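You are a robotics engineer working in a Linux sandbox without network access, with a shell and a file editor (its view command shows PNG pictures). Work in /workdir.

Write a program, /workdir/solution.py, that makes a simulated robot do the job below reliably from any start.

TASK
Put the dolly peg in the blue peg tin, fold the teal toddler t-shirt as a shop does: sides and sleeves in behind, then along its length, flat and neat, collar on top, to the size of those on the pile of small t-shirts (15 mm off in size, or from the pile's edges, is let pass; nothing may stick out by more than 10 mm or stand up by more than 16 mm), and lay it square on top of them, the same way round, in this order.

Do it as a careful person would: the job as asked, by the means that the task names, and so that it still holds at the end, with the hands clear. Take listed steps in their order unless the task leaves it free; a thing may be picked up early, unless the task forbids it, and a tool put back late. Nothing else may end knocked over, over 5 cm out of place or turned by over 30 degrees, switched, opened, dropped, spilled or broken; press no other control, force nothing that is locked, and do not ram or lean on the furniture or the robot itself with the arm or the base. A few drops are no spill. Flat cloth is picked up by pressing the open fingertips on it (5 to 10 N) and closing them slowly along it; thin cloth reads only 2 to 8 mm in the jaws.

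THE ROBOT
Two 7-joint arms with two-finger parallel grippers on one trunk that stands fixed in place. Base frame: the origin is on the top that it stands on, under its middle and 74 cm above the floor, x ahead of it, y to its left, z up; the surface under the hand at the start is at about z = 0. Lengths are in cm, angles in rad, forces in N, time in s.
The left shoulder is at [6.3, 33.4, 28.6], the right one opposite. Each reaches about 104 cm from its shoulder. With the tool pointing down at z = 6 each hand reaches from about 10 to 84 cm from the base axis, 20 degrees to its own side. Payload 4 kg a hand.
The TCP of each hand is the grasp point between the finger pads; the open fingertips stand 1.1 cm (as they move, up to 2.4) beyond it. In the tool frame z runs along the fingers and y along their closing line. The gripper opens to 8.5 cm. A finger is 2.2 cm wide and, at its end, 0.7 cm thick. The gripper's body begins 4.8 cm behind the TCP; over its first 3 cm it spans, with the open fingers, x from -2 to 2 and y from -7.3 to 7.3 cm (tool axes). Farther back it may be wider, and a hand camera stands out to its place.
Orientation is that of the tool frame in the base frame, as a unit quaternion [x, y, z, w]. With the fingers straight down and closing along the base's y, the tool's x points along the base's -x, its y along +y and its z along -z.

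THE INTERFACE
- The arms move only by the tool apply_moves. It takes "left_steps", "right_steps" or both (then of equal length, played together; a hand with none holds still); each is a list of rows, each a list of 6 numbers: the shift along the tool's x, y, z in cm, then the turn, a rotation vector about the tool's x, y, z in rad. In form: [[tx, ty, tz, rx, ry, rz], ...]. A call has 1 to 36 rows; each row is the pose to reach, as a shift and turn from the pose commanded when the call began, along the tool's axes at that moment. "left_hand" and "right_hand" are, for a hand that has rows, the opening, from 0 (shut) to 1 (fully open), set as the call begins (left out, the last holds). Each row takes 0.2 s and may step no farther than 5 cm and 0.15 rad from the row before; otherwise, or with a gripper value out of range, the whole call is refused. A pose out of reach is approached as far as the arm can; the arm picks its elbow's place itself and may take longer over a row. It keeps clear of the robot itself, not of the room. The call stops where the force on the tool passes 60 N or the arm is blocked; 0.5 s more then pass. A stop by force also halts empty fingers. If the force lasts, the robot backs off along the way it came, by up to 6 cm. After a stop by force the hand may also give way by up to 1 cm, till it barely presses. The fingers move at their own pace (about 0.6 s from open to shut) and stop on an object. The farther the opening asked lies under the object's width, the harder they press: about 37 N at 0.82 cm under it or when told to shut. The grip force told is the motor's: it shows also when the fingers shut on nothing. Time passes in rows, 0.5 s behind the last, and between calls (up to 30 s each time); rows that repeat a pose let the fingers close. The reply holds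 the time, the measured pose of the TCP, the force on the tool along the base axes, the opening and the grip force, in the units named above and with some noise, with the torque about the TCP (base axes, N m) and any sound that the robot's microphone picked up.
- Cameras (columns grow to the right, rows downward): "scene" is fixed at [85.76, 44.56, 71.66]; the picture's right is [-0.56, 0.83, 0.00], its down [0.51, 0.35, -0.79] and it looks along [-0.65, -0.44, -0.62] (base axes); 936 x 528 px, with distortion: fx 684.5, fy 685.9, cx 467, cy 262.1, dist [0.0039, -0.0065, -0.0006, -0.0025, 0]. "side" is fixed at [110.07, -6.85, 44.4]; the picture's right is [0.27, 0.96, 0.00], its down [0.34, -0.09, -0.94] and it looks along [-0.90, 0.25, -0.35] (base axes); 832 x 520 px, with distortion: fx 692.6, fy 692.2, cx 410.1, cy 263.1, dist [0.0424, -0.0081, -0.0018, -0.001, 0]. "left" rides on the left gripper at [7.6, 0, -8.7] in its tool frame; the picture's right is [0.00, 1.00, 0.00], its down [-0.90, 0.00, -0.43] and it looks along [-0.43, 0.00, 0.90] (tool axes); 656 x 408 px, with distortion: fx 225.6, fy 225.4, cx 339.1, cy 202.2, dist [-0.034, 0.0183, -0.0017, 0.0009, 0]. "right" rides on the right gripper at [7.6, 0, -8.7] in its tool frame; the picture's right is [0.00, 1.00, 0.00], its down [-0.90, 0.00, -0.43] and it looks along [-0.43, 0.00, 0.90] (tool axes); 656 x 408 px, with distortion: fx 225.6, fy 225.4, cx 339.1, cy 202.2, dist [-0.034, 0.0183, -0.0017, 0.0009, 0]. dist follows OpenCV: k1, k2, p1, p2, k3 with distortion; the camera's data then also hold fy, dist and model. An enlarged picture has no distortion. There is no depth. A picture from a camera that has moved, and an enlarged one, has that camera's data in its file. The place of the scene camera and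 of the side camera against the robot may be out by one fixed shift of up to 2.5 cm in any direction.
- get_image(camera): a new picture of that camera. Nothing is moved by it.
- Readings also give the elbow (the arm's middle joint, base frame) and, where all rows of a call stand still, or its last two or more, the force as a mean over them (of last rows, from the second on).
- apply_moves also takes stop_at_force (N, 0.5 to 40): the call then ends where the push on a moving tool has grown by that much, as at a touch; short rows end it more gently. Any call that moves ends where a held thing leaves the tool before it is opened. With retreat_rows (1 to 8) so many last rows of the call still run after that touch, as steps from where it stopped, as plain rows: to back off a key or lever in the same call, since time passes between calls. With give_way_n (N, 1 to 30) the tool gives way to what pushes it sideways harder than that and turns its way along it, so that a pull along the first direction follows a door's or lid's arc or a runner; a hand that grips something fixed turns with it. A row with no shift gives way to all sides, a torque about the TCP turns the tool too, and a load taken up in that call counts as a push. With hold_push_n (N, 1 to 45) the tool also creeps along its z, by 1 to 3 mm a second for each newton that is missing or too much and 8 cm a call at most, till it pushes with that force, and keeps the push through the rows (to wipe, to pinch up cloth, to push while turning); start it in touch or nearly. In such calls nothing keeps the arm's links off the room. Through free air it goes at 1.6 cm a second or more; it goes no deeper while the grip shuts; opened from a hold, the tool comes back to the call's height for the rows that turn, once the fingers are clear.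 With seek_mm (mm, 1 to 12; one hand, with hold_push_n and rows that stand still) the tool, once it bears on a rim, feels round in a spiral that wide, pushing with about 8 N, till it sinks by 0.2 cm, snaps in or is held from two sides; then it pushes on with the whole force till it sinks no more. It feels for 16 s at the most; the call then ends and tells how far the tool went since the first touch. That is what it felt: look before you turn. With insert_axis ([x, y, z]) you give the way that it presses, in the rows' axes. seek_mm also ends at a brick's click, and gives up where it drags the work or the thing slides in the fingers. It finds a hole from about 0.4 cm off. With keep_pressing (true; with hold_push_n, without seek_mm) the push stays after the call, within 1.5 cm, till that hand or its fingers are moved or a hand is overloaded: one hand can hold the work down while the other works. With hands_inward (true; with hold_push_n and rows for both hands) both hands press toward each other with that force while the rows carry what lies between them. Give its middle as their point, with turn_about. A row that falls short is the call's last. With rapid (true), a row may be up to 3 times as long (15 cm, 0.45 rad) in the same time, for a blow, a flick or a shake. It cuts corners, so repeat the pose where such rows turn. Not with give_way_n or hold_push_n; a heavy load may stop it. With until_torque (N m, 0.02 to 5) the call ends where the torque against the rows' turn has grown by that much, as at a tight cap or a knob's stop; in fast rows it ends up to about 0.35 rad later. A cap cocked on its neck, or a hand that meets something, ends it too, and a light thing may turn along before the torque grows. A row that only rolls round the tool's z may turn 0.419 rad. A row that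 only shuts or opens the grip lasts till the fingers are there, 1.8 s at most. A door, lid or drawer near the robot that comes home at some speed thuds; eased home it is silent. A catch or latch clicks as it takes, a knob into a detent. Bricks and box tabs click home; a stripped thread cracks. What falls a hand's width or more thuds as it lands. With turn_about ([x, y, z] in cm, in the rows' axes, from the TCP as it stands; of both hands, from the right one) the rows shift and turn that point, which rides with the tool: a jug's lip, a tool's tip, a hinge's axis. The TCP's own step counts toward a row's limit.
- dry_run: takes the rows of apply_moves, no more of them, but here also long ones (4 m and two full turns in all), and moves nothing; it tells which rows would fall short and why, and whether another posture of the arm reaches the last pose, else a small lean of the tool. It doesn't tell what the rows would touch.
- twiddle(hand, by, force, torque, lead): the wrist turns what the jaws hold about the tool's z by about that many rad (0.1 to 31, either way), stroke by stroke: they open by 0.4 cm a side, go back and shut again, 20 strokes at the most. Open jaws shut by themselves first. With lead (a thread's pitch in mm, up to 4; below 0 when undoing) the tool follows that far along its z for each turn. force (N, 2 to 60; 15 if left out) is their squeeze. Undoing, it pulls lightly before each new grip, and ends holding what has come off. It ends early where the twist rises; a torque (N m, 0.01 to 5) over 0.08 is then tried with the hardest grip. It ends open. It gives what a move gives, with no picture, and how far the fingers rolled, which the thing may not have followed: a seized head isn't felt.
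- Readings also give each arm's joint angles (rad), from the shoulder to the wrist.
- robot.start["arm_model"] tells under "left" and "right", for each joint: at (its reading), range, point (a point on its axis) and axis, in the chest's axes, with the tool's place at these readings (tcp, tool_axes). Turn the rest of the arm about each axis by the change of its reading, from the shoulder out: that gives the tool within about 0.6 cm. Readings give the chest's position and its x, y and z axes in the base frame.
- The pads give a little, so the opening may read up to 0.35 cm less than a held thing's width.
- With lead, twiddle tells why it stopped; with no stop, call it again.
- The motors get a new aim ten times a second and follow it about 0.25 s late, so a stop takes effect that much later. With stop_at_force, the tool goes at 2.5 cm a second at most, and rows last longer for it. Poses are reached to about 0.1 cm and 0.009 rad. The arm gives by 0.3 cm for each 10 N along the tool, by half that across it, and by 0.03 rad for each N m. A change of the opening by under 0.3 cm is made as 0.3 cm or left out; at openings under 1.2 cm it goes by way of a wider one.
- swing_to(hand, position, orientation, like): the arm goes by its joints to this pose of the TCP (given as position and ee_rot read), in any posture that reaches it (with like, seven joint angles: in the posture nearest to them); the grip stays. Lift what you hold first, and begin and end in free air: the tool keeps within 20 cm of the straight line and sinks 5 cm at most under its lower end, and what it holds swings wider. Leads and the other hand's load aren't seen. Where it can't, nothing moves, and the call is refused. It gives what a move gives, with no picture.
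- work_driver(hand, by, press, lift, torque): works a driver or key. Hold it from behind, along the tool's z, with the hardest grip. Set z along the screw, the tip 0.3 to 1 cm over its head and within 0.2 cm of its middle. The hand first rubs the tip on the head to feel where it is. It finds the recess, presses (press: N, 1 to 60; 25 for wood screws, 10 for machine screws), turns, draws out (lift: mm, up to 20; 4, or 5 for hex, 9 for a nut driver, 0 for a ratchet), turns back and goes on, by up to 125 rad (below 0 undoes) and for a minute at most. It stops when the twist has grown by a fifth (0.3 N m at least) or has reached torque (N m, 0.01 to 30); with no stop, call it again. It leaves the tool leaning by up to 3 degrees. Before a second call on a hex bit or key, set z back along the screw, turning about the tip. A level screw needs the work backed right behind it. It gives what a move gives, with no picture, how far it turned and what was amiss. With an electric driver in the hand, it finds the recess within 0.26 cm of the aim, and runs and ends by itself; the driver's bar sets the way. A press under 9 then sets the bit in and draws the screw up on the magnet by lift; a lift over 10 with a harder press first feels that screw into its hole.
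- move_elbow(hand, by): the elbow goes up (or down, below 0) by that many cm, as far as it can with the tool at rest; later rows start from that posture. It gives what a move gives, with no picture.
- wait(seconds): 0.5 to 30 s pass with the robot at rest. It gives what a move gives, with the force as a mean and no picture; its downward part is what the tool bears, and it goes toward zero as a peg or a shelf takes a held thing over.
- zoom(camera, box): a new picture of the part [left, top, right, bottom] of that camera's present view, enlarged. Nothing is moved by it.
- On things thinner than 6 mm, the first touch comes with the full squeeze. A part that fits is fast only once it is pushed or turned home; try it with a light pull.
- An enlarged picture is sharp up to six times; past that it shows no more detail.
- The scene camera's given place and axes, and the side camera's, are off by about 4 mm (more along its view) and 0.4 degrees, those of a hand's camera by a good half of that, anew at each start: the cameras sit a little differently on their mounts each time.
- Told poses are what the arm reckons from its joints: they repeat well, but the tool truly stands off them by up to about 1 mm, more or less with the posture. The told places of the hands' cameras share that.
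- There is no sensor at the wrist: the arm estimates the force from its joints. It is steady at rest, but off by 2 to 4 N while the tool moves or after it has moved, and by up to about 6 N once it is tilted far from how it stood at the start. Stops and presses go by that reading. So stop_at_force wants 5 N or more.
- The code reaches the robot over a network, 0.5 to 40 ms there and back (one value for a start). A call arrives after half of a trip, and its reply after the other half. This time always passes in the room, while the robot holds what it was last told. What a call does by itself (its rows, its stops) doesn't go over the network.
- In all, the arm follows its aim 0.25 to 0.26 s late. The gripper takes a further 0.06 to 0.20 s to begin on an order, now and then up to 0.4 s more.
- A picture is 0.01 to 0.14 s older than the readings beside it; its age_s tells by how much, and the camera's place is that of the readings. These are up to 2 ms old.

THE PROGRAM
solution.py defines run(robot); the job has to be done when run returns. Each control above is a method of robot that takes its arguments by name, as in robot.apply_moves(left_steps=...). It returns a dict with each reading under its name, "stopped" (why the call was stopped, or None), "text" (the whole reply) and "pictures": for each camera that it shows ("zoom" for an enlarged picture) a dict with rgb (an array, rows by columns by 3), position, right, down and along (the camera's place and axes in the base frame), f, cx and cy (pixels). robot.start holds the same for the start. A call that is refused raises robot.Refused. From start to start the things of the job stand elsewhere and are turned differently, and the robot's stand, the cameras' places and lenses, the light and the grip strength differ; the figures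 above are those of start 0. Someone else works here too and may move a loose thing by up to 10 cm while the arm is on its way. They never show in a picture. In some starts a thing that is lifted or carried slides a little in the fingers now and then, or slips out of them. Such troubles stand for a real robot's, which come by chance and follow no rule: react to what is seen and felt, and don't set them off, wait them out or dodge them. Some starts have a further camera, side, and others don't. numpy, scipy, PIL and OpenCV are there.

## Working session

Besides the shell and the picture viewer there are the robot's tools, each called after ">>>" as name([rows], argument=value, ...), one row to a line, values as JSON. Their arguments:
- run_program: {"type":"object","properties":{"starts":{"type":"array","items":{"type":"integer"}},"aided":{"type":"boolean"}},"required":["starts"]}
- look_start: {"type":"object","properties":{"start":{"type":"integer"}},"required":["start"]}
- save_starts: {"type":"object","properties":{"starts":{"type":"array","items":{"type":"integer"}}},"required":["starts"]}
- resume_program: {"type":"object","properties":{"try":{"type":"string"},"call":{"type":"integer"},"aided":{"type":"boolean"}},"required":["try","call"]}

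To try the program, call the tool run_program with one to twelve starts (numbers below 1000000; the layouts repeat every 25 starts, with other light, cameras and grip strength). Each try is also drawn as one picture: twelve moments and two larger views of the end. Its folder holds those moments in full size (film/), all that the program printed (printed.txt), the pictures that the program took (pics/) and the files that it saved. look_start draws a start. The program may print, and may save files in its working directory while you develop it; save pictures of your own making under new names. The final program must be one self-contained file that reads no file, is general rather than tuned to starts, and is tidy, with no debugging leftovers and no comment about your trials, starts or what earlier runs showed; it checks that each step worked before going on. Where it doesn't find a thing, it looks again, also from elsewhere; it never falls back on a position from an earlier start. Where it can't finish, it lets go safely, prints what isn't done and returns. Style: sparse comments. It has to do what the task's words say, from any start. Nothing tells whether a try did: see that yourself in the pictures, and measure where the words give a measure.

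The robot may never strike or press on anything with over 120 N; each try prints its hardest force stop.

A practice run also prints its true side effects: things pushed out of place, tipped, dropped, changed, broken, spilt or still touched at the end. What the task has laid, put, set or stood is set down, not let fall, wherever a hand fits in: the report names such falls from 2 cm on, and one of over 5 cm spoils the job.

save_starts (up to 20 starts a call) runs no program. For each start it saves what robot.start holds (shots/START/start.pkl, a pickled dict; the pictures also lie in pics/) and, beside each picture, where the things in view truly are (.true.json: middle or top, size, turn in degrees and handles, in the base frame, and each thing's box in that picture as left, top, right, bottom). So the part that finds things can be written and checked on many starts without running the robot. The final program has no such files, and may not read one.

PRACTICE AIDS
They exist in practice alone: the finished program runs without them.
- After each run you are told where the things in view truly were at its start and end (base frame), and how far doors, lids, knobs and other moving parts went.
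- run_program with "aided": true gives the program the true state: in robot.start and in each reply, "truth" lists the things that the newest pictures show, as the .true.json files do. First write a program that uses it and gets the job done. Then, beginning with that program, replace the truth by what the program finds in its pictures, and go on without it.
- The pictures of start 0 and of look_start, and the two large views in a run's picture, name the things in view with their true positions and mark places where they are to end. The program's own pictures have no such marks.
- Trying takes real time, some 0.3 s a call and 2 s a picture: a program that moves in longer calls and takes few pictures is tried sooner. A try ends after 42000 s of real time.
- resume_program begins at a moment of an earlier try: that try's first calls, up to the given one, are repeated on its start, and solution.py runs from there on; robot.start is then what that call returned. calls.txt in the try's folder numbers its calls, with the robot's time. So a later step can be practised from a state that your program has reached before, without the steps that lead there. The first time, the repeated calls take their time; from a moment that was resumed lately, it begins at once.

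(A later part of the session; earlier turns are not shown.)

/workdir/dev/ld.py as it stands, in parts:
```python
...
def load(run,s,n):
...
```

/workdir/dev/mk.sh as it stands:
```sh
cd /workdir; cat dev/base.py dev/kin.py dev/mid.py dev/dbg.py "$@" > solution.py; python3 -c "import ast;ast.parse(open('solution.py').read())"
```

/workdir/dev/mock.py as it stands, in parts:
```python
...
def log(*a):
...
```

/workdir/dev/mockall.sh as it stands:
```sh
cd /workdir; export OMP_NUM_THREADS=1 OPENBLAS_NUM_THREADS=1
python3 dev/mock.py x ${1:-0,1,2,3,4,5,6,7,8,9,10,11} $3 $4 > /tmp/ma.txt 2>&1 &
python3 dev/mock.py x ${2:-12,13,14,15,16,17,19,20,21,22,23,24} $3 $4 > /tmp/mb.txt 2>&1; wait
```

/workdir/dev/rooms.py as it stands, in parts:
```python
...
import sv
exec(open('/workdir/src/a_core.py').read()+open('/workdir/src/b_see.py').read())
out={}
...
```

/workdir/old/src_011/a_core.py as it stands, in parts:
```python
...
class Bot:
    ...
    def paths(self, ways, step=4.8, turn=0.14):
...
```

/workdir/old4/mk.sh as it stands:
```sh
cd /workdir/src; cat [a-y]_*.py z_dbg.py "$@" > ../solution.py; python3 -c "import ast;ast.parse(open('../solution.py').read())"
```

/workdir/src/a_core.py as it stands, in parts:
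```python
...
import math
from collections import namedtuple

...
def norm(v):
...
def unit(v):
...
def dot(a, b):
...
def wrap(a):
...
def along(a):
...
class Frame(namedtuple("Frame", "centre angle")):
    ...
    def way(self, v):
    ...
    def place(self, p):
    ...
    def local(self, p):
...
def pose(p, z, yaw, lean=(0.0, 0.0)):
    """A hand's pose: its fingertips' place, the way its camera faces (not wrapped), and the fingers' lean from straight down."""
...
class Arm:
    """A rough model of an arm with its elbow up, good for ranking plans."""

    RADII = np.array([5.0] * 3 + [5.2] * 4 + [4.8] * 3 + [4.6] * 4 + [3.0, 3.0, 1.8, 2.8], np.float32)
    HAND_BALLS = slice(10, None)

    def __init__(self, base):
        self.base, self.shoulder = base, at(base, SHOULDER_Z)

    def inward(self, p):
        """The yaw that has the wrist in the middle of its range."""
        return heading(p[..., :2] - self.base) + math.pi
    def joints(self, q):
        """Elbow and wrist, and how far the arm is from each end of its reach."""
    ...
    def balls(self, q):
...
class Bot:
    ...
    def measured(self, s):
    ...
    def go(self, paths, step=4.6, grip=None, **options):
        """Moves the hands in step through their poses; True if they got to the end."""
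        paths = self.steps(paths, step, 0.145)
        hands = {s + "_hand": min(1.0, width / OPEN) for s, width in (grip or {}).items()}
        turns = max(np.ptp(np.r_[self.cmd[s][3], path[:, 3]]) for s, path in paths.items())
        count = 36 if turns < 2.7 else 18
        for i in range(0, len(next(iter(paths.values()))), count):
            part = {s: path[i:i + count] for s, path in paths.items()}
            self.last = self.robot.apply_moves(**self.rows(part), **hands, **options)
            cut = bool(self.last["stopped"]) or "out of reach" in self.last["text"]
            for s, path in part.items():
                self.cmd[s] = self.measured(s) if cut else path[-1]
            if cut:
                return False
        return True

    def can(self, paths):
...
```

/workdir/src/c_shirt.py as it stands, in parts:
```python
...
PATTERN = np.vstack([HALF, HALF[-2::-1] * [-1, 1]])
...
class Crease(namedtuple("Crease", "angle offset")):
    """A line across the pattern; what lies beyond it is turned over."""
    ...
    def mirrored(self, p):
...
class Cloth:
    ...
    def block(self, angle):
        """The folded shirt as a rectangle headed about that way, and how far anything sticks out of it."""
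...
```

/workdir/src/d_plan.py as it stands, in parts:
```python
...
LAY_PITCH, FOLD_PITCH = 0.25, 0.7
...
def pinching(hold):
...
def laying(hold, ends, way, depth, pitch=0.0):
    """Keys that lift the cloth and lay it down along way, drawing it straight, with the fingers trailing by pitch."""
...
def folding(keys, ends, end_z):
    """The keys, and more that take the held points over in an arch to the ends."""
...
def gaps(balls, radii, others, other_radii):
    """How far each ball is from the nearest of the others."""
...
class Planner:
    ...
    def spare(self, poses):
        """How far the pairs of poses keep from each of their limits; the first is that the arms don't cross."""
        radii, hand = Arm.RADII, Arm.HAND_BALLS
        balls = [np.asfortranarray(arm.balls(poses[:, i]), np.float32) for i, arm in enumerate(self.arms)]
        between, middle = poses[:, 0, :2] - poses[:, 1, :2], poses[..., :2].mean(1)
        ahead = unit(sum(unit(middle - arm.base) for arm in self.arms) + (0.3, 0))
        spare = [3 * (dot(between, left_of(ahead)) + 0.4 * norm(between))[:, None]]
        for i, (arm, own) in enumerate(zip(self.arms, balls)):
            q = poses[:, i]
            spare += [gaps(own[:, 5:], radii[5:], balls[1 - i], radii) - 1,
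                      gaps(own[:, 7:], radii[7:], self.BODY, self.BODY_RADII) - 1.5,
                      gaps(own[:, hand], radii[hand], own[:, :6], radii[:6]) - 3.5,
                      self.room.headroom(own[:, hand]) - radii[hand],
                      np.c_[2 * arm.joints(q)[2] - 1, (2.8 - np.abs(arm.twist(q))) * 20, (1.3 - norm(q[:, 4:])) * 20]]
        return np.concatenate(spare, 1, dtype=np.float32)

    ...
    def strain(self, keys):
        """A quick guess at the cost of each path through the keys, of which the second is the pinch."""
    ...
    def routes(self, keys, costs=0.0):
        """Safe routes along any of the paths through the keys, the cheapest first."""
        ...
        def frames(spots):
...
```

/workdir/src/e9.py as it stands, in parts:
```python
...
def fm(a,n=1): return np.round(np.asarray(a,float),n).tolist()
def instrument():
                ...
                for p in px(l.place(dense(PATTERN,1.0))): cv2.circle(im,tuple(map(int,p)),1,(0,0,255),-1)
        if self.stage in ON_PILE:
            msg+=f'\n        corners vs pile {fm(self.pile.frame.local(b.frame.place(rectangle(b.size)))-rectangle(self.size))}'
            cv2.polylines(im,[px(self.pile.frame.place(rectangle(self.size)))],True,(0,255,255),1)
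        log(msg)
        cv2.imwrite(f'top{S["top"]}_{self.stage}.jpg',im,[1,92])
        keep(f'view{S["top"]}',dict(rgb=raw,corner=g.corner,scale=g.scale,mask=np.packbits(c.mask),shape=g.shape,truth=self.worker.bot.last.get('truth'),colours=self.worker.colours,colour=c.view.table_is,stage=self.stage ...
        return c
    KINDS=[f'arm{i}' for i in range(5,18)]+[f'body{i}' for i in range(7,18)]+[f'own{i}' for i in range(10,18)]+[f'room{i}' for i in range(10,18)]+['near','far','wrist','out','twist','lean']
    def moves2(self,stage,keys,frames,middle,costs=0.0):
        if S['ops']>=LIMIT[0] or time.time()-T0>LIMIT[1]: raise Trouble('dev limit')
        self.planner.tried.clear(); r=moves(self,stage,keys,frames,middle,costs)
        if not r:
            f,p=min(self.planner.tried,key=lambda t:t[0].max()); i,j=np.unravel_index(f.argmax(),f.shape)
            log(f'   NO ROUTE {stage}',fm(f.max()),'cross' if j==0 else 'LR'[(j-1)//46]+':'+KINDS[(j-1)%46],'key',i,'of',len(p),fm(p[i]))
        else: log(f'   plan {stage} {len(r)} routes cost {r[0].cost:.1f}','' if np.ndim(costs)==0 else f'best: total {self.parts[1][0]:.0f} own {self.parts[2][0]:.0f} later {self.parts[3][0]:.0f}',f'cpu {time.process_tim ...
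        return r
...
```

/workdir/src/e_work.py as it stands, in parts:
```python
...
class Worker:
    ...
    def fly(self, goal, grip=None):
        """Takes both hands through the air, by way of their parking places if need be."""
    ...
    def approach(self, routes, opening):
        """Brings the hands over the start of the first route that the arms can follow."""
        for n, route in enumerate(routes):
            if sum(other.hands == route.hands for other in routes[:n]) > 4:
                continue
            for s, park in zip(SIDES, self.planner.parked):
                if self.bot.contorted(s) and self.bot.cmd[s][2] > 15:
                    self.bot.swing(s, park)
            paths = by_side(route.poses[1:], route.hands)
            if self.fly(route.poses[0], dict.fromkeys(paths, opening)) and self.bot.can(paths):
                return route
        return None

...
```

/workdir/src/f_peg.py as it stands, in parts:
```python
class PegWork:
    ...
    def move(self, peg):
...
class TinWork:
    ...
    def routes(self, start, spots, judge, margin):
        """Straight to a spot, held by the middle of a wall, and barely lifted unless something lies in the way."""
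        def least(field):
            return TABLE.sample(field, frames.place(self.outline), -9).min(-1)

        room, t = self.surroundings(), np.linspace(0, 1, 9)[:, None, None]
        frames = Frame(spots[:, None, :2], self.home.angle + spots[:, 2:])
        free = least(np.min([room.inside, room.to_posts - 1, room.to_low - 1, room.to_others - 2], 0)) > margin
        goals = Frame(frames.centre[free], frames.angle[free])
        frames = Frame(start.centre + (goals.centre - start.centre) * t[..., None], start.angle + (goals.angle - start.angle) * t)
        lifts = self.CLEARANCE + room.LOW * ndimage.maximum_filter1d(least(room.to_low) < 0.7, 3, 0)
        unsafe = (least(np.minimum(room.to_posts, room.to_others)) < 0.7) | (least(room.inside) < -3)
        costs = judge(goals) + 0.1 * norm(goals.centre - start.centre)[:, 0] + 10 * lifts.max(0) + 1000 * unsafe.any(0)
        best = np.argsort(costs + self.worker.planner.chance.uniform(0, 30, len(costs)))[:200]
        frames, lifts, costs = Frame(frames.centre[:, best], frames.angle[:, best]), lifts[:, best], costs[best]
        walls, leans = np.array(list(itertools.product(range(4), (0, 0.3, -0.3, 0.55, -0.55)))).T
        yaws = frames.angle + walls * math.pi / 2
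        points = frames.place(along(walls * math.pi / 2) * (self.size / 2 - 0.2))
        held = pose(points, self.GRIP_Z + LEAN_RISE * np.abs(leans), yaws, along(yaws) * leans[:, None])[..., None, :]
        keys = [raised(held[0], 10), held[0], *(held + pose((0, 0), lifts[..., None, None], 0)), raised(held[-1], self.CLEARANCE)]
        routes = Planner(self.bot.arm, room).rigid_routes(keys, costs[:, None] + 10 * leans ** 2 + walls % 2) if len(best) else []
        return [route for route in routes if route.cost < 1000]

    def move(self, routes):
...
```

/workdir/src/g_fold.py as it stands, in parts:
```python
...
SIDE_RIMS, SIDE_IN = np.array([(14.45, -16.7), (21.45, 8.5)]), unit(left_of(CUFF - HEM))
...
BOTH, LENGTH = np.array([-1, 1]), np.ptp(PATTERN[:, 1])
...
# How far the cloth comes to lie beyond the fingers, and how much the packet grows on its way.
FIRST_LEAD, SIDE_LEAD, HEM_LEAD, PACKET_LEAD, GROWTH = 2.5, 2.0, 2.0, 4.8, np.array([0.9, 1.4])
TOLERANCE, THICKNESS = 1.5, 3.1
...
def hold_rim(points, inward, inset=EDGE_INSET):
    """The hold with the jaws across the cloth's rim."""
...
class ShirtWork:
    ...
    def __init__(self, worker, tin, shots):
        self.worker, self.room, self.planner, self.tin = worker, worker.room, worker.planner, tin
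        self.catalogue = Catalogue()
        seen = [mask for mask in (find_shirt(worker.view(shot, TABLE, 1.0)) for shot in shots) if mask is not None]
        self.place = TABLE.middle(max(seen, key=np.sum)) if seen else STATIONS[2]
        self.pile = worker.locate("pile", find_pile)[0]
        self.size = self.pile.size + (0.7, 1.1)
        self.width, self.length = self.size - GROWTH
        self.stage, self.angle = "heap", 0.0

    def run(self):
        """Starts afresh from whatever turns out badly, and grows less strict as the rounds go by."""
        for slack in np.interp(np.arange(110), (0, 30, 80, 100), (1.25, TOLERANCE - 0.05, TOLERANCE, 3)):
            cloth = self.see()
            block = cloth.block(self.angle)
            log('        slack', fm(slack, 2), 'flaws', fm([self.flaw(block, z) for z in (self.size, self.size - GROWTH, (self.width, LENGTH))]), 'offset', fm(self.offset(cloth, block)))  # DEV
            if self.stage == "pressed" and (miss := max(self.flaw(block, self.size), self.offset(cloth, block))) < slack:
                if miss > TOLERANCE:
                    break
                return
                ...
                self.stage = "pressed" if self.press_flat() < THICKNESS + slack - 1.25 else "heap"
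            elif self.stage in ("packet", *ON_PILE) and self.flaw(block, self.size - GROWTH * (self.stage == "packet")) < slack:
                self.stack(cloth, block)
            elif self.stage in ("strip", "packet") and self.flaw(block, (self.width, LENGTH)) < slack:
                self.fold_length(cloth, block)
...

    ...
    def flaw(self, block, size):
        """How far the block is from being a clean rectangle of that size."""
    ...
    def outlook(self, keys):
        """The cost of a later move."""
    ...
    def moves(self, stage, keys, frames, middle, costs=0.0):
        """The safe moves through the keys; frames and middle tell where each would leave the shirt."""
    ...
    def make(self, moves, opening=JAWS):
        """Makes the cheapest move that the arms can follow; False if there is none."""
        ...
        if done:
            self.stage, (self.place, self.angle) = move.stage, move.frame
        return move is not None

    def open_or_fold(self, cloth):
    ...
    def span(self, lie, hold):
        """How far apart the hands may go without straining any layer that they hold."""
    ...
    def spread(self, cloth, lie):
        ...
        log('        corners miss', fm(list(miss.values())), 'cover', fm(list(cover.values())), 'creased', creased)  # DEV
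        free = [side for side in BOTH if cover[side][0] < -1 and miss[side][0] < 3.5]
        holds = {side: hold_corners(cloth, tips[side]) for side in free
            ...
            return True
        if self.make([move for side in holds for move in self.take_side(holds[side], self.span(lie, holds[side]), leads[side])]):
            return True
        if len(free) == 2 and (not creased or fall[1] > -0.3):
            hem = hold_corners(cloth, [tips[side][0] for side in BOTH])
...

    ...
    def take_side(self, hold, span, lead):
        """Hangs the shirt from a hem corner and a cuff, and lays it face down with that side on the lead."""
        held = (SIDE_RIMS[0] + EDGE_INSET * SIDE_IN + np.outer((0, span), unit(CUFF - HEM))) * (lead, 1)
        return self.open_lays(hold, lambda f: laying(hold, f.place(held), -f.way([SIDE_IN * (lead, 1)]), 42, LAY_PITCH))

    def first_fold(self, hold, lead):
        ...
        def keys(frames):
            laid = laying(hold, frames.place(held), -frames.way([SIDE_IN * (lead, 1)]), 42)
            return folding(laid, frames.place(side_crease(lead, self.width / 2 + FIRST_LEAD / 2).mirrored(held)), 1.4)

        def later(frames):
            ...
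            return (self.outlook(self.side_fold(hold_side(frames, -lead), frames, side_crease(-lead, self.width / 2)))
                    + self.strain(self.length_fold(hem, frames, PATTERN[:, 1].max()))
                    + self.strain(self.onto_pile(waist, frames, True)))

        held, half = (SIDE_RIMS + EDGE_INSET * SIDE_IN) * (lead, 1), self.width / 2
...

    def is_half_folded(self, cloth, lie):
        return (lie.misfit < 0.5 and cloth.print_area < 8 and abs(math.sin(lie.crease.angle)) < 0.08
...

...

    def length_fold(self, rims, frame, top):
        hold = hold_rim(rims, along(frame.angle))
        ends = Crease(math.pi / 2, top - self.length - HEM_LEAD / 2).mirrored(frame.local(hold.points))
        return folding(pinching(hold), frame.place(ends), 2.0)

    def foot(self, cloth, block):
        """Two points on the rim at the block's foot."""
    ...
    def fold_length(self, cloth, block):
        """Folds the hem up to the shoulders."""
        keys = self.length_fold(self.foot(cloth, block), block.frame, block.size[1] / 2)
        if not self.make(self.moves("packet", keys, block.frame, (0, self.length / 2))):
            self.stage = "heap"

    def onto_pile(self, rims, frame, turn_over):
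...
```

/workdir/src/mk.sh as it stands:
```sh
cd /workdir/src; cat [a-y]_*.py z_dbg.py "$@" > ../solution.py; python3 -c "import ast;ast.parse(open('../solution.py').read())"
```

```bash
cd /workdir && grep -h -A12 "plan stacked" runs/035_start486/log.txt runs/035_start475/log.txt runs/030_start4{54,56,61,70}/log.txt | grep -E "plan stacked|carry|pinch " | cut -c1-210; grep -h "^pile" runs/035_start*/log.txt | cut -c1-60 | uniq -w 12; python3 - <<'E'
import pickle,numpy as np,cv2
exec(open('/workdir/dev/ld.py').read())
R=pickle.load(open('/workdir/dev/rooms.pkl','rb'))
for n,r in R.items():
    t=r['truth']['folded red t-shirt']; print(n,t['centre'][:2],(t['yaw']+90+180)%360-180,end=' | ')
E
```

```text
   plan stacked 4 routes cost 2.2  cpu 67
[ 1762r 461.3s]  pinch True {'left': [37.18, -7.26, 0.05, 3.73, -0.14, -0.09], 'right': [25.95, -14.92, 0.05, 3.73, 0.03, 0.02]}  | l [37.6, -7.2, 3.2] w0.95 g26.2 F[0.9, -0.8, 12.8] | r [25.9, -15.1, 3.1] w0.9
[ 1890r 467.8s]  carry True {'left': [26.48, -51.99, 5.8, 2.75, 0.05, -0.57], 'right': [13.85, -46.94, 5.8, 2.72, 0.1, 0.32]}  | l [25.9, -50.6, 8.0] w0.84 g22.4 F[-1.6, 3.4, 3.9] | r [13.5, -47.8, 8.2] w0.84 g
   plan stacked 4 routes cost 1.2  cpu 73
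[ 2222r 455.6s]  pinch True {'right': [32.97, -3.49, 0.05, 4.05, 0.07, 0.09], 'left': [40.97, 7.51, 0.05, 4.05, -0.06, -0.08]}  | l [41.4, 7.5, 3.1] w0.93 g18.4 F[-1.8, 1.3, 15.2] | r [32.6, -3.4, 3.1] w0.75 g1
[ 2316r 461.3s]  carry True {'right': [25.58, -27.96, 5.8, 5.1, -0.14, 0.07], 'left': [20.06, -15.53, 5.8, 4.9, -0.31, -0.24]}  | l [20.8, -14.9, 8.0] w0.75 g14.7 F[2.5, -0.6, 5.2] | r [25.8, -28.0, 8.2] w0.72 
   plan stacked 4 routes cost 0.6  cpu 43
[ 1835r 318.8s]  pinch True {'left': [31.85, 13.37, 0.05, 4.92, 0.02, -0.1], 'right': [34.54, 0.04, 0.05, 4.92, -0.02, 0.11]}  | l [32.1, 13.6, 3.0] w0.76 g31.5 F[2.3, 1.7, 15.8] | r [34.8, 0.0, 3.1] w0.72 g30.
[ 1976r 325.5s]  carry True {'left': [50.29, -15.79, 5.8, 3.37, -0.1, -0.02], 'right': [37.01, -18.72, 5.8, 3.37, 0.14, 0.02]}  | l [50.4, -15.8, 8.0] w0.72 g29.1 F[-0.9, 1.6, 3.1] | r [36.6, -18.7, 8.3] w0.68 
   plan stacked 8 routes cost 0.1  cpu 51
[ 1793r 315.6s]  pinch True {'left': [30.78, 7.6, 0.05, 3.59, -0.0, -0.0], 'right': [18.58, 1.59, 0.05, 6.73, 0.0, 0.0]}  | l [30.9, 7.3, 3.1] w0.99 g20.9 F[0.2, -2.5, 13.6] | r [18.6, 1.7, 3.1] w1.04 g23.8 F[0
[ 1888r 320.5s]  carry True {'left': [52.14, -20.17, 5.8, 2.89, 0.01, -0.06], 'right': [38.95, -16.88, 5.8, 6.03, 0.07, 0.06]}  | l [52.1, -20.0, 8.2] w0.91 g18.5 F[-1.6, -0.4, 0.5] | r [38.6, -16.9, 8.3] w0.91
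   plan stacked 2 routes cost 3.3  cpu 41
[ 1736r 317.1s]  pinch True {'left': [20.63, -0.95, 0.05, 2.71, 0.1, -0.05], 'right': [32.99, -6.61, 0.05, 2.71, -0.09, 0.04]}  | l [20.5, -0.8, 3.1] w0.8 g18.8 F[0.5, 4.3, 17.3] | r [33.3, -6.5, 3.1] w0.96 g20
[ 1931r 327.2s]  carry True {'left': [27.26, -50.91, 5.8, -0.42, -0.16, -0.61], 'right': [14.66, -45.79, 5.8, -0.35, -0.05, 0.29]}  | l [27.6, -49.6, 7.9] w0.72 g17.6 F[-1.5, -0.7, 4.0] | r [14.7, -46.5, 8.2] w
   plan stacked 8 routes cost 0.1  cpu 44
[ 1879r 333.4s]  pinch True {'right': [28.97, -9.42, 0.05, 3.1, -0.0, 0.0], 'left': [15.36, -9.5, 0.05, -0.04, 0.0, -0.0]}  | l [15.2, -9.8, 3.1] w0.86 g22.1 F[-2.1, -0.1, 18.0] | r [29.1, -9.4, 3.1] w0.94 g23.
[ 1981r 338.3s]  carry True {'right': [48.68, -18.39, 5.8, 3.13, -0.03, 0.02], 'left': [35.09, -18.79, 5.8, -0.01, 0.04, -0.02]}  | l [35.0, -18.7, 8.0] w0.79 g20.4 F[-2.0, 3.3, 3.7] | r [48.8, -18.4, 8.3] w0.7
pile [27.63, -19.35] 25.1 [17.3, 19.0] true [27.5, -19.0, 3.
pile [27.6, -19.62] 24.0 [17.3, 19.0] true [27.5, -19.3, 3.0
pile [48.3, -9.73] 68.7 [17.2, 19.0] true [48.3, -9.8, 3.0] 
pile [30.3, -14.8] 22.4 [17.2, 18.9] true [30.3, -14.7, 3.0]
pile [42.4, -12.01] 102.0 [17.4, 19.1] true [42.5, -12.1, 3.
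pile [16.35, -12.74] 30.5 [17.3, 19.0] true [16.7, -12.8, 3.
pile [20.27, -16.88] 35.5 [17.1, 18.9] true [20.6, -16.9, 3.
pile [21.45, -18.21] 60.9 [17.2, 18.9] true [21.5, -18.0, 3.
pile [22.25, -44.54] 68.2 [17.3, 19.2] true [22.6, -43.9, 3.
pile [22.16, -44.49] 68.2 [17.4, 19.2] true [22.6, -43.9, 3.
pile [25.72, -12.84] 60.2 [17.3, 18.9] true [25.8, -12.7, 3.
pile [19.34, -14.41] 30.6 [17.4, 19.0] true [19.4, -14.5, 3.
pile [41.77, -13.68] 92.4 [17.4, 19.1] true [41.7, -13.4, 3.
pile [25.47, -36.06] -3.4 [17.0, 18.6] true [25.8, -36.1, 3.
0 [27.5, -19.0] 25.0 | 1 [48.3, -9.9] 69.0 | 2 [21.6, -17.6] -1.0 | 3 [30.3, -14.7] 22.0 | 4 [42.5, -12.1] 102.0 | 5 [16.7, -12.8] 31.0 | 6 [46.3, -13.5] 75.0 | 7 [20.6, -16.9] 36.0 | 8 [49.2, -8.3] 94.0 | 9 [18.7, -15.8] 11.0 | 10 [21.5, -18.0] 61.0 | 11 [22.6, -43.9] 68.0 | 12 [29.1, -31.1] 31.0 | 13 [50.1, 20.2] 103.0 | 14 [29.3, -15.7] 40.0 | 15 [46.5, -17.4] 89.0 | 16 [25.8, -12.7] 60.0 | 17 [19.4, -14.5] 31.0 | 19 [22.4, -19.3] 10.0 | 20 [41.7, -13.4] 92.0 | 21 [24.7, -25.3] -11.0 | 22 [25.8, -36.1] -4.0 | 23 [49.5, -14.0] 92.0 | 24 [28.3, -29.4] 29.0 | 
```

```bash
cd /workdir && python3 - <<'E'
def sub(p,*pairs):
    p='/workdir/'+p; s=open(p).read()
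    for a,b in pairs:
        assert s.count(a)==1,(p,a,s.count(a)); s=s.replace(a,b)
    open(p,'w').write(s)
sub('src/a_core.py',
("RADII = np.array([5.0] * 3 + [5.2] * 4","RADII = np.array([5.0, 5.5, 7.0] + [5.2] * 4"),
("from collections import namedtuple","from collections import Counter, namedtuple"),
("True if they got to the end.","True if they got to the end, or nearly."),
("""            cut = bool(self.last["stopped"]) or "out of reach" in self.last["text"]
            for s, path in part.items():
                self.cmd[s] = self.measured(s) if cut else path[-1]
            if cut:
                return False
        return True
""","""            if self.last["stopped"] or "out of reach" in self.last["text"]:
                self.cmd.update({s: self.measured(s) for s in paths})
                miss = max(norm(self.cmd[s][:3] - path[-1, :3]) for s, path in part.items())
                log('   short', fm(miss), self.last['text'][:200].replace('\\n', ' / ')) if not self.last["stopped"] else 0  # DEV
                if self.last["stopped"] or i + count >= total or miss > 4:
                    return not self.last["stopped"] and miss < 1.5
                return self.go({s: path[i + count:] for s, path in paths.items()}, step, **options)
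            self.cmd.update({s: path[-1] for s, path in part.items()})
        return True
"""),
("""        count = 36 if turns < 2.7 else 18
        for i in range(0, len(next(iter(paths.values()))), count):""","""        count, total = 36 if turns < 2.7 else 18, max(map(len, paths.values()))
        for i in range(0, total, count):"""))
sub('src/d_plan.py',
("""            q = poses[:, i]
            spare += [gaps(own[:, 5:], radii[5:], balls[1 - i], radii) - 1,""","""            q = poses[:, i]
            elbow, wrist, reach = arm.joints(q)
            elbow_out = dot(elbow[:, :2] - arm.base, unit(wrist[:, :2] - arm.base))
            spare += [gaps(own[:, 5:], radii[5:], balls[1 - i], radii) - 1.3,"""),
("""np.c_[2 * arm.joints(q)[2] - 1, (2.8""","""np.c_[2 * reach - 1, 0.1 * (elbow_out - 4), (2.8"""))
sub('src/e_work.py',
("""        for n, route in enumerate(routes):
            if sum(other.hands == route.hands for other in routes[:n]) > 4:
                continue
""","""        barred, tries = [], Counter()
        for route in routes:
            if tries[route.hands] > 4 or any(np.abs(route.poses[0] - start).max() < 0.15 for start in barred):
                continue
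            tries[route.hands] += 1
"""),
("""            if self.fly(route.poses[0], dict.fromkeys(paths, opening)) and self.bot.can(paths):
                return route
""","""            if not self.fly(route.poses[0], dict.fromkeys(paths, opening)):
                barred.append(route.poses[0])
            elif self.bot.can(paths):
                return route
"""))
sub('src/f_peg.py',("self.size / 2 - 0.2","self.size / 2 - 0.3"))
sub('src/g_fold.py',
("2.5, 2.0, 2.0, 4.8, np.array([0.9, 1.4])","2.5, 2.0, 2.0, 4.3, np.array([0.75, 1.7])"),
("""        self.stage, self.angle = "heap", 0.0
""","""        self.stage, self.angle, self.folded_at = "heap", 0.0, []
"""),
("""self.flaw(block, self.size - GROWTH * (self.stage == "packet")) < slack:""","""self.flaw(block, self.size - 0.4) < slack + 0.3:"""),
("""self.flaw(block, (self.width, LENGTH)) < slack:""","""self.flaw(block, (self.width + 0.2, LENGTH + 0.5)) < slack + 0.3:"""),
("""            self.stage, (self.place, self.angle) = move.stage, move.frame
""","""            self.stage, (self.place, self.angle) = move.stage, move.frame
            self.folded_at += [move.frame] * (move.stage == "side")
"""),
("miss[side][0] < 3.5]","miss[side][0] < 5.5]"),
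("""        if self.make([move for side in holds for move in self.take_side(holds[side], self.span(lie, holds[side]), leads[side])]):
            return True
""","""        for side in sorted(holds, key=lambda side: miss[side].max()):
            if self.make(self.take_side(holds[side], self.span(lie, holds[side]), leads[side])):
                return True
"""),
("-f.way([SIDE_IN * (lead, 1)]), 42, LAY_PITCH))","f.way([(lead, 0)]), 40, LAY_PITCH))"),
("laying(hold, frames.place(held), -frames.way([SIDE_IN * (lead, 1)]), 42)","laying(hold, frames.place(held), frames.way([(lead, 0)]), 40)"),
("""                    + self.strain(self.length_fold(hem, frames, PATTERN[:, 1].max()))
                    + self.strain(self.onto_pile(waist, frames, True)))
""","""                    + self.outlook(self.length_fold(hem, frames, PATTERN[:, 1].max(), 0))
                    + self.outlook(self.onto_pile(waist, frames, True)) + self.staleness(frames))
"""),
("""    def is_half_folded(""","""    def staleness(self, frames):
        \"\"\"A cost for folding where it has gone wrong before.\"\"\"
        return sum(3 * np.exp(-(norm(frames.centre - old.centre) / 10) ** 2 - (wrap(frames.angle - old.angle) / 0.4) ** 2)[:, 0]
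                   for old in self.folded_at)

    def is_half_folded("""),
("""    def length_fold(self, rims, frame, top):
        hold = hold_rim(rims, along(frame.angle))
        ends = Crease(math.pi / 2, top - self.length - HEM_LEAD / 2).mirrored(frame.local(hold.points))
        return folding(pinching(hold), frame.place(ends), 2.0)
""","""    def length_fold(self, rims, frame, top, pull):
        hold, back = hold_rim(rims, along(frame.angle)), -pull * along(frame.angle)
        ends = Crease(math.pi / 2, top - self.length - HEM_LEAD / 2).mirrored(frame.local(hold.points))
        return folding(pinching(hold) + [pose(hold.points + back, 1.0, hold.yaws)] * (pull > 0), frame.place(ends) + back, 2.0)
"""),
("""        \"\"\"Folds the hem up to the shoulders.\"\"\"
        keys = self.length_fold(self.foot(cloth, block), block.frame, block.size[1] / 2)
        if not self.make(self.moves("packet", keys, block.frame, (0, self.length / 2))):
            self.stage = "heap"
""","""        \"\"\"Folds the hem up to the shoulders, after pulling the strip back if the hands need the room.\"\"\"
        for pull in (0, 4, 8):
            keys = self.length_fold(self.foot(cloth, block), block.frame, block.size[1] / 2, pull)
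            if self.make(self.moves("packet", keys, block.frame, (0, self.length / 2 - pull))):
                return
        self.stage = "heap"
"""))
for p in ('src/e9.py','dev/mock.py'):
    s=open('/workdir/'+p).read().replace("'out','twist'","'out','elbow','twist'").replace('//46','//47').replace('%46','%47'); open('/workdir/'+p,'w').write(s)
E
cp /tmp/ma.txt /tmp/ma0.txt; cp /tmp/mb.txt /tmp/mb0.txt; grep -c layout /tmp/ma0.txt /tmp/mb0.txt; (time sh dev/mockall.sh 0,3,5,7,10,11 13,14,16,17,19,1 nopeg) 2>&1 | tail -3; cat /tmp/ma.txt /tmp/mb.txt | grep -v "tin \|SWING" | cut -c1-170
```

```text
/tmp/ma0.txt:5
/tmp/mb0.txt:5
real	5m32.410s
user	10m36.198s
sys	0m10.316s
layout 0
  kite      1.0 (ground 0 own 2 later 0) at [12. 11.]  160 hands (1,) pinch lean [0.08] max [0.42] end [0.] 8.0s
  hung      0.2 (ground 0 own 0 later 0) at [25. 13.]  153 hands (0, 1) pinch lean [0.01 0.  ] max [0.2  0.14] end [0. 0.] 8.2s
  cuffs     0.3 (ground 1 own 0 later 0) at [36. -3.]  291 hands (0, 1) pinch lean [0.   0.02] max [0.1 0.2] end [0.   0.03] 7.7s
  open      1.0 (ground 1 own 0 later 0) at [31.  7.]    7 hands (0, 1) pinch lean [0.01 0.01] max [0.42 0.3 ] end [0.42 0.17] 8.4s
  side      1.5 (ground 0 own 0 later 2) at [38.  6.]  146 hands (1, 0) pinch lean [0.   0.01] max [0.7 0.7] end [0.7 0.7] 20.0s
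  strip     0.1  at [38.  6.]  146 hands (1, 0) pinch lean [0. 0.] max [0.66 0.7 ] end [0.66 0.7 ] 0.6s
  packet    2.9  at [37.  7.]  146 hands (1, 0) pinch lean [0.13 0.11] max [0.71 0.42] end [0.71 0.39] 0.4s
  stacked   1.6  at [ 27. -19.]   25 hands (1, 0) pinch lean [0.13 0.11] max [0.2  0.45] end [0.17 0.44] 0.5s
0 done calls 220 sim 318 cpu 57
layout 3
  kite      0.6 (ground 0 own 0 later 0) at [11.  7.]  180 hands (0,) pinch lean [0.01] max [0.45] end [0.] 7.6s
  hung      0.3 (ground 1 own 0 later 0) at [31. -2.]  292 hands (0, 1) pinch lean [0. 0.] max [0.16 0.07] end [0.   0.06] 7.8s
  cuffs     0.7 (ground 1 own 0 later 0) at [36.  0.]  296 hands (1, 0) pinch lean [0.07 0.01] max [0.29 0.26] end [0.01 0.  ] 7.6s
  open      1.7 (ground 2 own 1 later 0) at [28. 13.]   18 hands (0, 1) pinch lean [0.02 0.01] max [0.46 0.43] end [0.42 0.22] 8.1s
  side      1.3 (ground 3 own 0 later 5) at [32.  9.]  148 hands (1, 0) pinch lean [0.01 0.01] max [0.69 0.7 ] end [0.69 0.7 ] 18.3s
  strip     0.0  at [32. 10.]  148 hands (1, 0) pinch lean [0. 0.] max [0.7 0.7] end [0.7 0.7] 0.6s
  packet    4.2  at [32. 10.]  147 hands (1, 0) pinch lean [0.13 0.12] max [0.67 0.86] end [0.67 0.84] 0.3s
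  stacked   1.1  at [ 30. -15.]   22 hands (1, 0) pinch lean [0.13 0.11] max [0.19 0.34] end [0.12 0.33] 0.5s
3 done calls 220 sim 339 cpu 54
layout 5
  kite      0.5 (ground 0 own 0 later 0) at [31. 29.]   99 hands (1,) pinch lean [0.01] max [0.25] end [0.] 8.1s
  hung      0.9 (ground 2 own 0 later 0) at [23. -4.]  223 hands (1, 0) pinch lean [0.   0.03] max [0.26 0.33] end [0.   0.12] 8.9s
  cuffs     0.9 (ground 1 own 0 later 0) at [44. 17.]   48 hands (0, 1) pinch lean [0.02 0.  ] max [0.37 0.18] end [0.1 0. ] 8.3s
  open      1.3 (ground 4 own 0 later 1) at [33.  0.]  299 hands (0, 1) pinch lean [0.01 0.  ] max [0.55 0.25] end [0.25 0.25] 9.0s
  side      2.8 (ground 2 own 2 later 6) at [34.  1.]  292 hands (0, 1) pinch lean [0.03 0.17] max [0.7 0.7] end [0.7 0.7] 20.9s
  strip     0.5  at [34.  1.]  292 hands (0, 1) pinch lean [0. 0.] max [0.72 0.54] end [0.72 0.47] 0.6s
  packet    1.6  at [34.  0.]  292 hands (0, 1) pinch lean [0.11 0.13] max [0.3  0.77] end [0.26 0.77] 0.4s
  stacked   1.0  at [ 17. -13.]   31 hands (1, 0) pinch lean [0.02 0.02] max [0.31 0.29] end [0.31 0.12] 0.6s
5 done calls 219 sim 328 cpu 60
layout 7
  kite      1.0 (ground 0 own 1 later 0) at [9. 9.]  166 hands (1,) pinch lean [0.07] max [0.42] end [0.] 8.0s
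  hung      0.9 (ground 1 own 0 later 1) at [44. 16.]   45 hands (1, 0) pinch lean [0.   0.08] max [0.2  0.35] end [0.   0.09] 8.6s
  cuffs     1.4 (ground 1 own 1 later 0) at [25. -7.]  225 hands (1, 0) pinch lean [0.   0.24] max [0.28 0.39] end [0.   0.05] 7.8s
  open      1.0 (ground 3 own 0 later 1) at [30.  6.]   21 hands (1, 0) pinch lean [0.   0.01] max [0.44 0.27] end [0.22 0.25] 8.1s
  side      0.9 (ground 3 own 0 later 8) at [33.  3.]  295 hands (0, 1) pinch lean [0.   0.01] max [0.7 0.7] end [0.7 0.7] 20.0s
  strip     0.5  at [33.  3.]  295 hands (0, 1) pinch lean [0. 0.] max [0.74 0.55] end [0.74 0.47] 0.6s
  packet    1.4  at [33.  3.]  295 hands (0, 1) pinch lean [0.11 0.13] max [0.34 0.76] end [0.3  0.76] 0.4s
  stacked   2.8  at [ 21. -17.]   36 hands (1, 0) pinch lean [0.02 0.03] max [0.26 0.24] end [0.26 0.02] 0.5s
7 done calls 215 sim 326 cpu 57
layout 10
  kite      0.4 (ground 0 own 0 later 0) at [ 8. 11.]  163 hands (1,) pinch lean [0.01] max [0.39] end [0.01] 7.6s
  hung      0.6 (ground 2 own 0 later 0) at [23. -5.]  224 hands (0, 1) pinch lean [0.01 0.  ] max [0.3  0.24] end [0.1 0. ] 7.9s
  cuffs     0.7 (ground 1 own 0 later 0) at [25. -6.]  226 hands (0, 1) pinch lean [0.01 0.  ] max [0.28 0.3 ] end [0.04 0.  ] 7.0s
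  open      1.0 (ground 3 own 0 later 1) at [29.  7.]   20 hands (1, 0) pinch lean [0.   0.01] max [0.43 0.29] end [0.22 0.27] 7.7s
  side      1.4 (ground 1 own 0 later 7) at [32.  2.]  154 hands (1, 0) pinch lean [0.02 0.01] max [0.7 0.7] end [0.7 0.7] 19.4s
  strip     0.2  at [32.  2.]  154 hands (1, 0) pinch lean [0. 0.] max [0.7  0.63] end [0.7  0.56] 0.7s
  packet: NO ROUTE
      best 0.6 L:near key 8 of 9 [[16.0, 17.3, 5.4, 3.8, 0.8, 0.2], [10.1, 5.0, 5.4, 4.1, 0.1, 0.1]]
      best 1.3 R:twist key 1 of 9 [[51.4, 0.1, 0.0, 4.3, -0.1, -0.3], [45.5, -12.1, 0.0, 6.7, -0.1, -0.4]]
  packet    6.7  at [32.  2.]  154 hands (1, 0) pinch lean [0.01 0.  ] max [0.29 0.5 ] end [0.22 0.5 ] 0.5s
  stacked   1.8  at [ 22. -18.]   61 hands (1, 0) pinch lean [0.18 0.07] max [0.23 0.17] end [0.15 0.13] 0.6s
10 done calls 222 sim 337 cpu 55
layout 11
  kite      0.9 (ground 0 own 1 later 0) at [13.  8.]  150 hands (0,) pinch lean [0.02] max [0.68] end [0.01] 7.4s
  hung      0.5 (ground 0 own 0 later 0) at [41.  4.]   47 hands (1, 0) pinch lean [0.   0.02] max [0.28 0.25] end [0.   0.04] 6.8s
  cuffs     0.3 (ground 0 own 0 later 0) at [43.  5.]   46 hands (1, 0) pinch lean [0. 0.] max [0.25 0.09] end [0.   0.02] 6.1s
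  open      1.0 (ground 1 own 0 later 0) at [30. -8.]   49 hands (0, 1) pinch lean [0.   0.01] max [0.25 0.34] end [0.24 0.22] 6.6s
  side      4.6 (ground 2 own 3 later 5) at [ 32. -15.]   -2 hands (1, 0) pinch lean [0.13 0.03] max [0.7 0.7] end [0.7 0.7] 16.8s
  strip     0.3  at [ 32. -15.]  358 hands (0, 1) pinch lean [0. 0.] max [0.74 0.68] end [0.73 0.68] 0.6s
  packet    3.1  at [ 32. -15.]  358 hands (0, 1) pinch lean [0.33 0.38] max [0.5 0.7] end [0.48 0.7 ] 0.3s
  stacked   3.0  at [ 23. -44.]   68 hands (0, 1) pinch lean [0.01 0.  ] max [0.59 0.73] end [0.56 0.26] 0.5s
11 done calls 218 sim 329 cpu 48
layout 13
  kite      0.4 (ground 0 own 0 later 0) at [61.  5.]   17 hands (0,) pinch lean [0.01] max [0.21] end [0.] 4.8s
  hung      0.3 (ground 0 own 0 later 0) at [40.  9.]   66 hands (0, 1) pinch lean [0.   0.02] max [0.14 0.19] end [0.14 0.  ] 8.0s
  cuffs     0.7 (ground 0 own 0 later 0) at [41.  8.]   57 hands (1, 0) pinch lean [0.   0.15] max [0.14 0.38] end [0.  0.1] 7.8s
  open      0.9 (ground 0 own 0 later 0) at [34. -3.]  312 hands (0, 1) pinch lean [0.   0.01] max [0.59 0.25] end [0.18 0.25] 8.0s
  side      0.9 (ground 2 own 0 later 2) at [35.  1.]  345 hands (0, 1) pinch lean [0.01 0.01] max [0.7 0.7] end [0.7 0.7] 20.8s
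  strip     0.3  at [35.  0.]  345 hands (1, 0) pinch lean [0. 0.] max [0.7  0.59] end [0.7  0.48] 0.7s
  packet    1.3  at [36.  0.]  345 hands (0, 1) pinch lean [0.02 0.21] max [0.47 0.71] end [0.42 0.71] 0.4s
  stacked   0.7  at [50. 20.]  103 hands (0, 1) pinch lean [0.11 0.13] max [0.13 0.38] end [0.11 0.16] 0.6s
13 done calls 166 sim 248 cpu 52
layout 14
  kite      0.6 (ground 1 own 0 later 0) at [8. 9.]  179 hands (0,) pinch lean [0.01] max [0.4] end [0.08] 7.5s
  hung      0.2 (ground 1 own 0 later 0) at [31. -2.]  292 hands (0, 1) pinch lean [0. 0.] max [0.15 0.1 ] end [0.   0.06] 7.3s
  cuffs     2.6 (ground 1 own 1 later 0) at [33. -1.]  290 hands (0, 1) pinch lean [0.35 0.01] max [0.56 0.25] end [0.   0.01] 7.3s
  open      1.2 (ground 1 own 0 later 0) at [28. 11.]   18 hands (0, 1) pinch lean [0.02 0.01] max [0.41 0.4 ] end [0.38 0.18] 7.8s
  side      3.3 (ground 1 own 1 later 4) at [29. 10.]  168 hands (1, 0) pinch lean [0.   0.07] max [0.7 0.7] end [0.7 0.7] 17.8s
  strip     0.6  at [29. 10.]  168 hands (1, 0) pinch lean [0. 0.] max [0.66 0.76] end [0.66 0.76] 0.6s
  packet: NO ROUTE
      best 0.3 L:near key 6 of 9 [[14.5, 20.3, 7.3, 1.2, 0.8, 0.3], [11.7, 7.0, 7.3, 1.7, -0.1, 0.3]]
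      best 0.5 L:body7 key 7 of 9 [[12.1, 20.8, 2.0, 3.6, 0.8, 0.2], [9.4, 7.5, 2.0, 4.4, 0.1, 0.1]]
  packet   10.5  at [28. 10.]  168 hands (1, 0) pinch lean [0. 0.] max [0.26 0.75] end [0.24 0.58] 0.5s
  stacked   1.0  at [ 29. -16.]   40 hands (1, 0) pinch lean [0.17 0.07] max [0.19 0.27] end [0.11 0.15] 0.5s
14 done calls 221 sim 323 cpu 52
layout 16
  kite      1.2 (ground 0 own 3 later 0) at [14. 11.]  165 hands (1,) pinch lean [0.07] max [0.5] end [0.] 8.1s
  hung      0.6 (ground 2 own 0 later 0) at [29. -3.]  225 hands (0, 1) pinch lean [0.03 0.  ] max [0.19 0.42] end [0.08 0.  ] 8.3s
  cuffs     0.5 (ground 2 own 0 later 0) at [31. -5.]  222 hands (0, 1) pinch lean [0. 0.] max [0.12 0.42] end [0.02 0.  ] 8.0s
  open      1.9 (ground 3 own 1 later 0) at [23. 14.]   25 hands (1, 0) pinch lean [0. 0.] max [0.48 0.43] end [0.19 0.41] 8.8s
  side      1.1 (ground 2 own 0 later 7) at [38.  4.]  149 hands (1, 0) pinch lean [0.01 0.  ] max [0.71 0.7 ] end [0.67 0.7 ] 20.5s
  strip     0.3  at [38.  5.]  149 hands (1, 0) pinch lean [0. 0.] max [0.7  0.59] end [0.7  0.48] 0.7s
  packet    5.3  at [38.  5.]  149 hands (1, 0) pinch lean [0.33 0.33] max [0.7  0.33] end [0.66 0.08] 0.4s
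  stacked   2.2  at [ 26. -13.]   60 hands (1, 0) pinch lean [0.18 0.07] max [0.22 0.16] end [0.12 0.15] 0.7s
16 done calls 219 sim 334 cpu 59
layout 17
  kite      0.7 (ground 0 own 0 later 0) at [ 9. 11.]  165 hands (1,) pinch lean [0.01] max [0.41] end [0.] 8.4s
  hung      0.7 (ground 2 own 0 later 0) at [23. -5.]  226 hands (0, 1) pinch lean [0.01 0.  ] max [0.33 0.27] end [0.11 0.  ] 8.5s
  cuffs     0.8 (ground 1 own 0 later 0) at [46. 16.]   46 hands (0, 1) pinch lean [0.02 0.  ] max [0.36 0.16] end [0.03 0.  ] 8.5s
  open      1.0 (ground 4 own 0 later 1) at [27.  7.]   13 hands (0, 1) pinch lean [0.01 0.  ] max [0.34 0.26] end [0.31 0.22] 8.0s
  side      3.7 (ground 2 own 2 later 4) at [31.  9.]  143 hands (1, 0) pinch lean [0.   0.03] max [0.7 0.7] end [0.7 0.7] 20.0s
  strip     0.1  at [31.  9.]  143 hands (1, 0) pinch lean [0. 0.] max [0.7 0.7] end [0.7 0.7] 0.7s
  packet    3.9  at [31.  9.]  143 hands (1, 0) pinch lean [0.13 0.11] max [0.59 0.85] end [0.59 0.78] 0.4s
  stacked   3.0  at [ 19. -14.]   31 hands (1, 0) pinch lean [0.13 0.11] max [0.31 0.66] end [0.31 0.65] 0.6s
17 done calls 220 sim 333 cpu 59
layout 19
  kite      0.6 (ground 0 own 0 later 0) at [55. -9.]  330 hands (1,) pinch lean [0.01] max [0.24] end [0.] 5.2s
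  hung      0.5 (ground 1 own 0 later 0) at [21. 14.]  156 hands (0, 1) pinch lean [0.05 0.  ] max [0.3  0.05] end [0.08 0.02] 7.7s
  cuffs     0.7 (ground 1 own 0 later 0) at [18. 12.]  163 hands (0, 1) pinch lean [0.09 0.  ] max [0.28 0.05] end [0.23 0.01] 7.3s
  open      1.2 (ground 1 own 1 later 0) at [29.  8.]    4 hands (1, 0) pinch lean [0. 0.] max [0.22 0.44] end [0.17 0.44] 7.9s
  side      0.4 (ground 2 own 0 later 3) at [28. 10.]  235 hands (0, 1) pinch lean [0. 0.] max [0.7 0.7] end [0.7 0.7] 18.9s
  strip     0.5  at [28. 10.]  235 hands (0, 1) pinch lean [0. 0.] max [0.49 0.7 ] end [0.49 0.7 ] 0.6s
  packet    2.3  at [28.  9.]  236 hands (1, 0) pinch lean [0.18 0.06] max [0.31 0.69] end [0.22 0.69] 0.4s
  stacked   1.3  at [ 22. -19.]   10 hands (1, 0) pinch lean [0.2  0.03] max [0.36 0.23] end [0.36 0.13] 0.6s
19 done calls 165 sim 240 cpu 49
layout 1
  kite      0.4 (ground 0 own 0 later 0) at [49. 16.]   37 hands (0,) pinch lean [0.] max [0.22] end [0.] 10.1s
  hung      0.4 (ground 1 own 0 later 0) at [37. -1.]  299 hands (1, 0) pinch lean [0.03 0.  ] max [0.27 0.12] end [0.03 0.  ] 7.3s
  cuffs     0.2 (ground 1 own 0 later 0) at [40.  0.]  305 hands (1, 0) pinch lean [0. 0.] max [0.02 0.14] end [0. 0.] 6.7s
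  open      1.3 (ground 2 own 0 later 0) at [26. 10.]  303 hands (0, 1) pinch lean [0.02 0.  ] max [0.26 0.23] end [0.26 0.2 ] 6.6s
  side      3.1 (ground 2 own 3 later 2) at [32.  4.]  222 hands (0, 1) pinch lean [0.11 0.01] max [0.69 0.7 ] end [0.69 0.7 ] 16.9s
  strip     0.0  at [32.  4.]  222 hands (0, 1) pinch lean [0. 0.] max [0.7 0.7] end [0.7 0.7] 0.5s
  packet    2.6  at [31.  4.]  222 hands (1, 0) pinch lean [0.11 0.13] max [0.19 0.73] end [0.1  0.73] 0.3s
  stacked   0.8  at [ 48. -10.]   69 hands (1, 0) pinch lean [0.12 0.12] max [0.23 0.21] end [0.11 0.16] 0.5s
1 done calls 221 sim 294 cpu 52
```

```bash
cd /workdir && echo "LIMIT=(34,7000)" > src/v2.txt && sh src/mk.sh e9.py v2.txt
```

```text
(no output)
```

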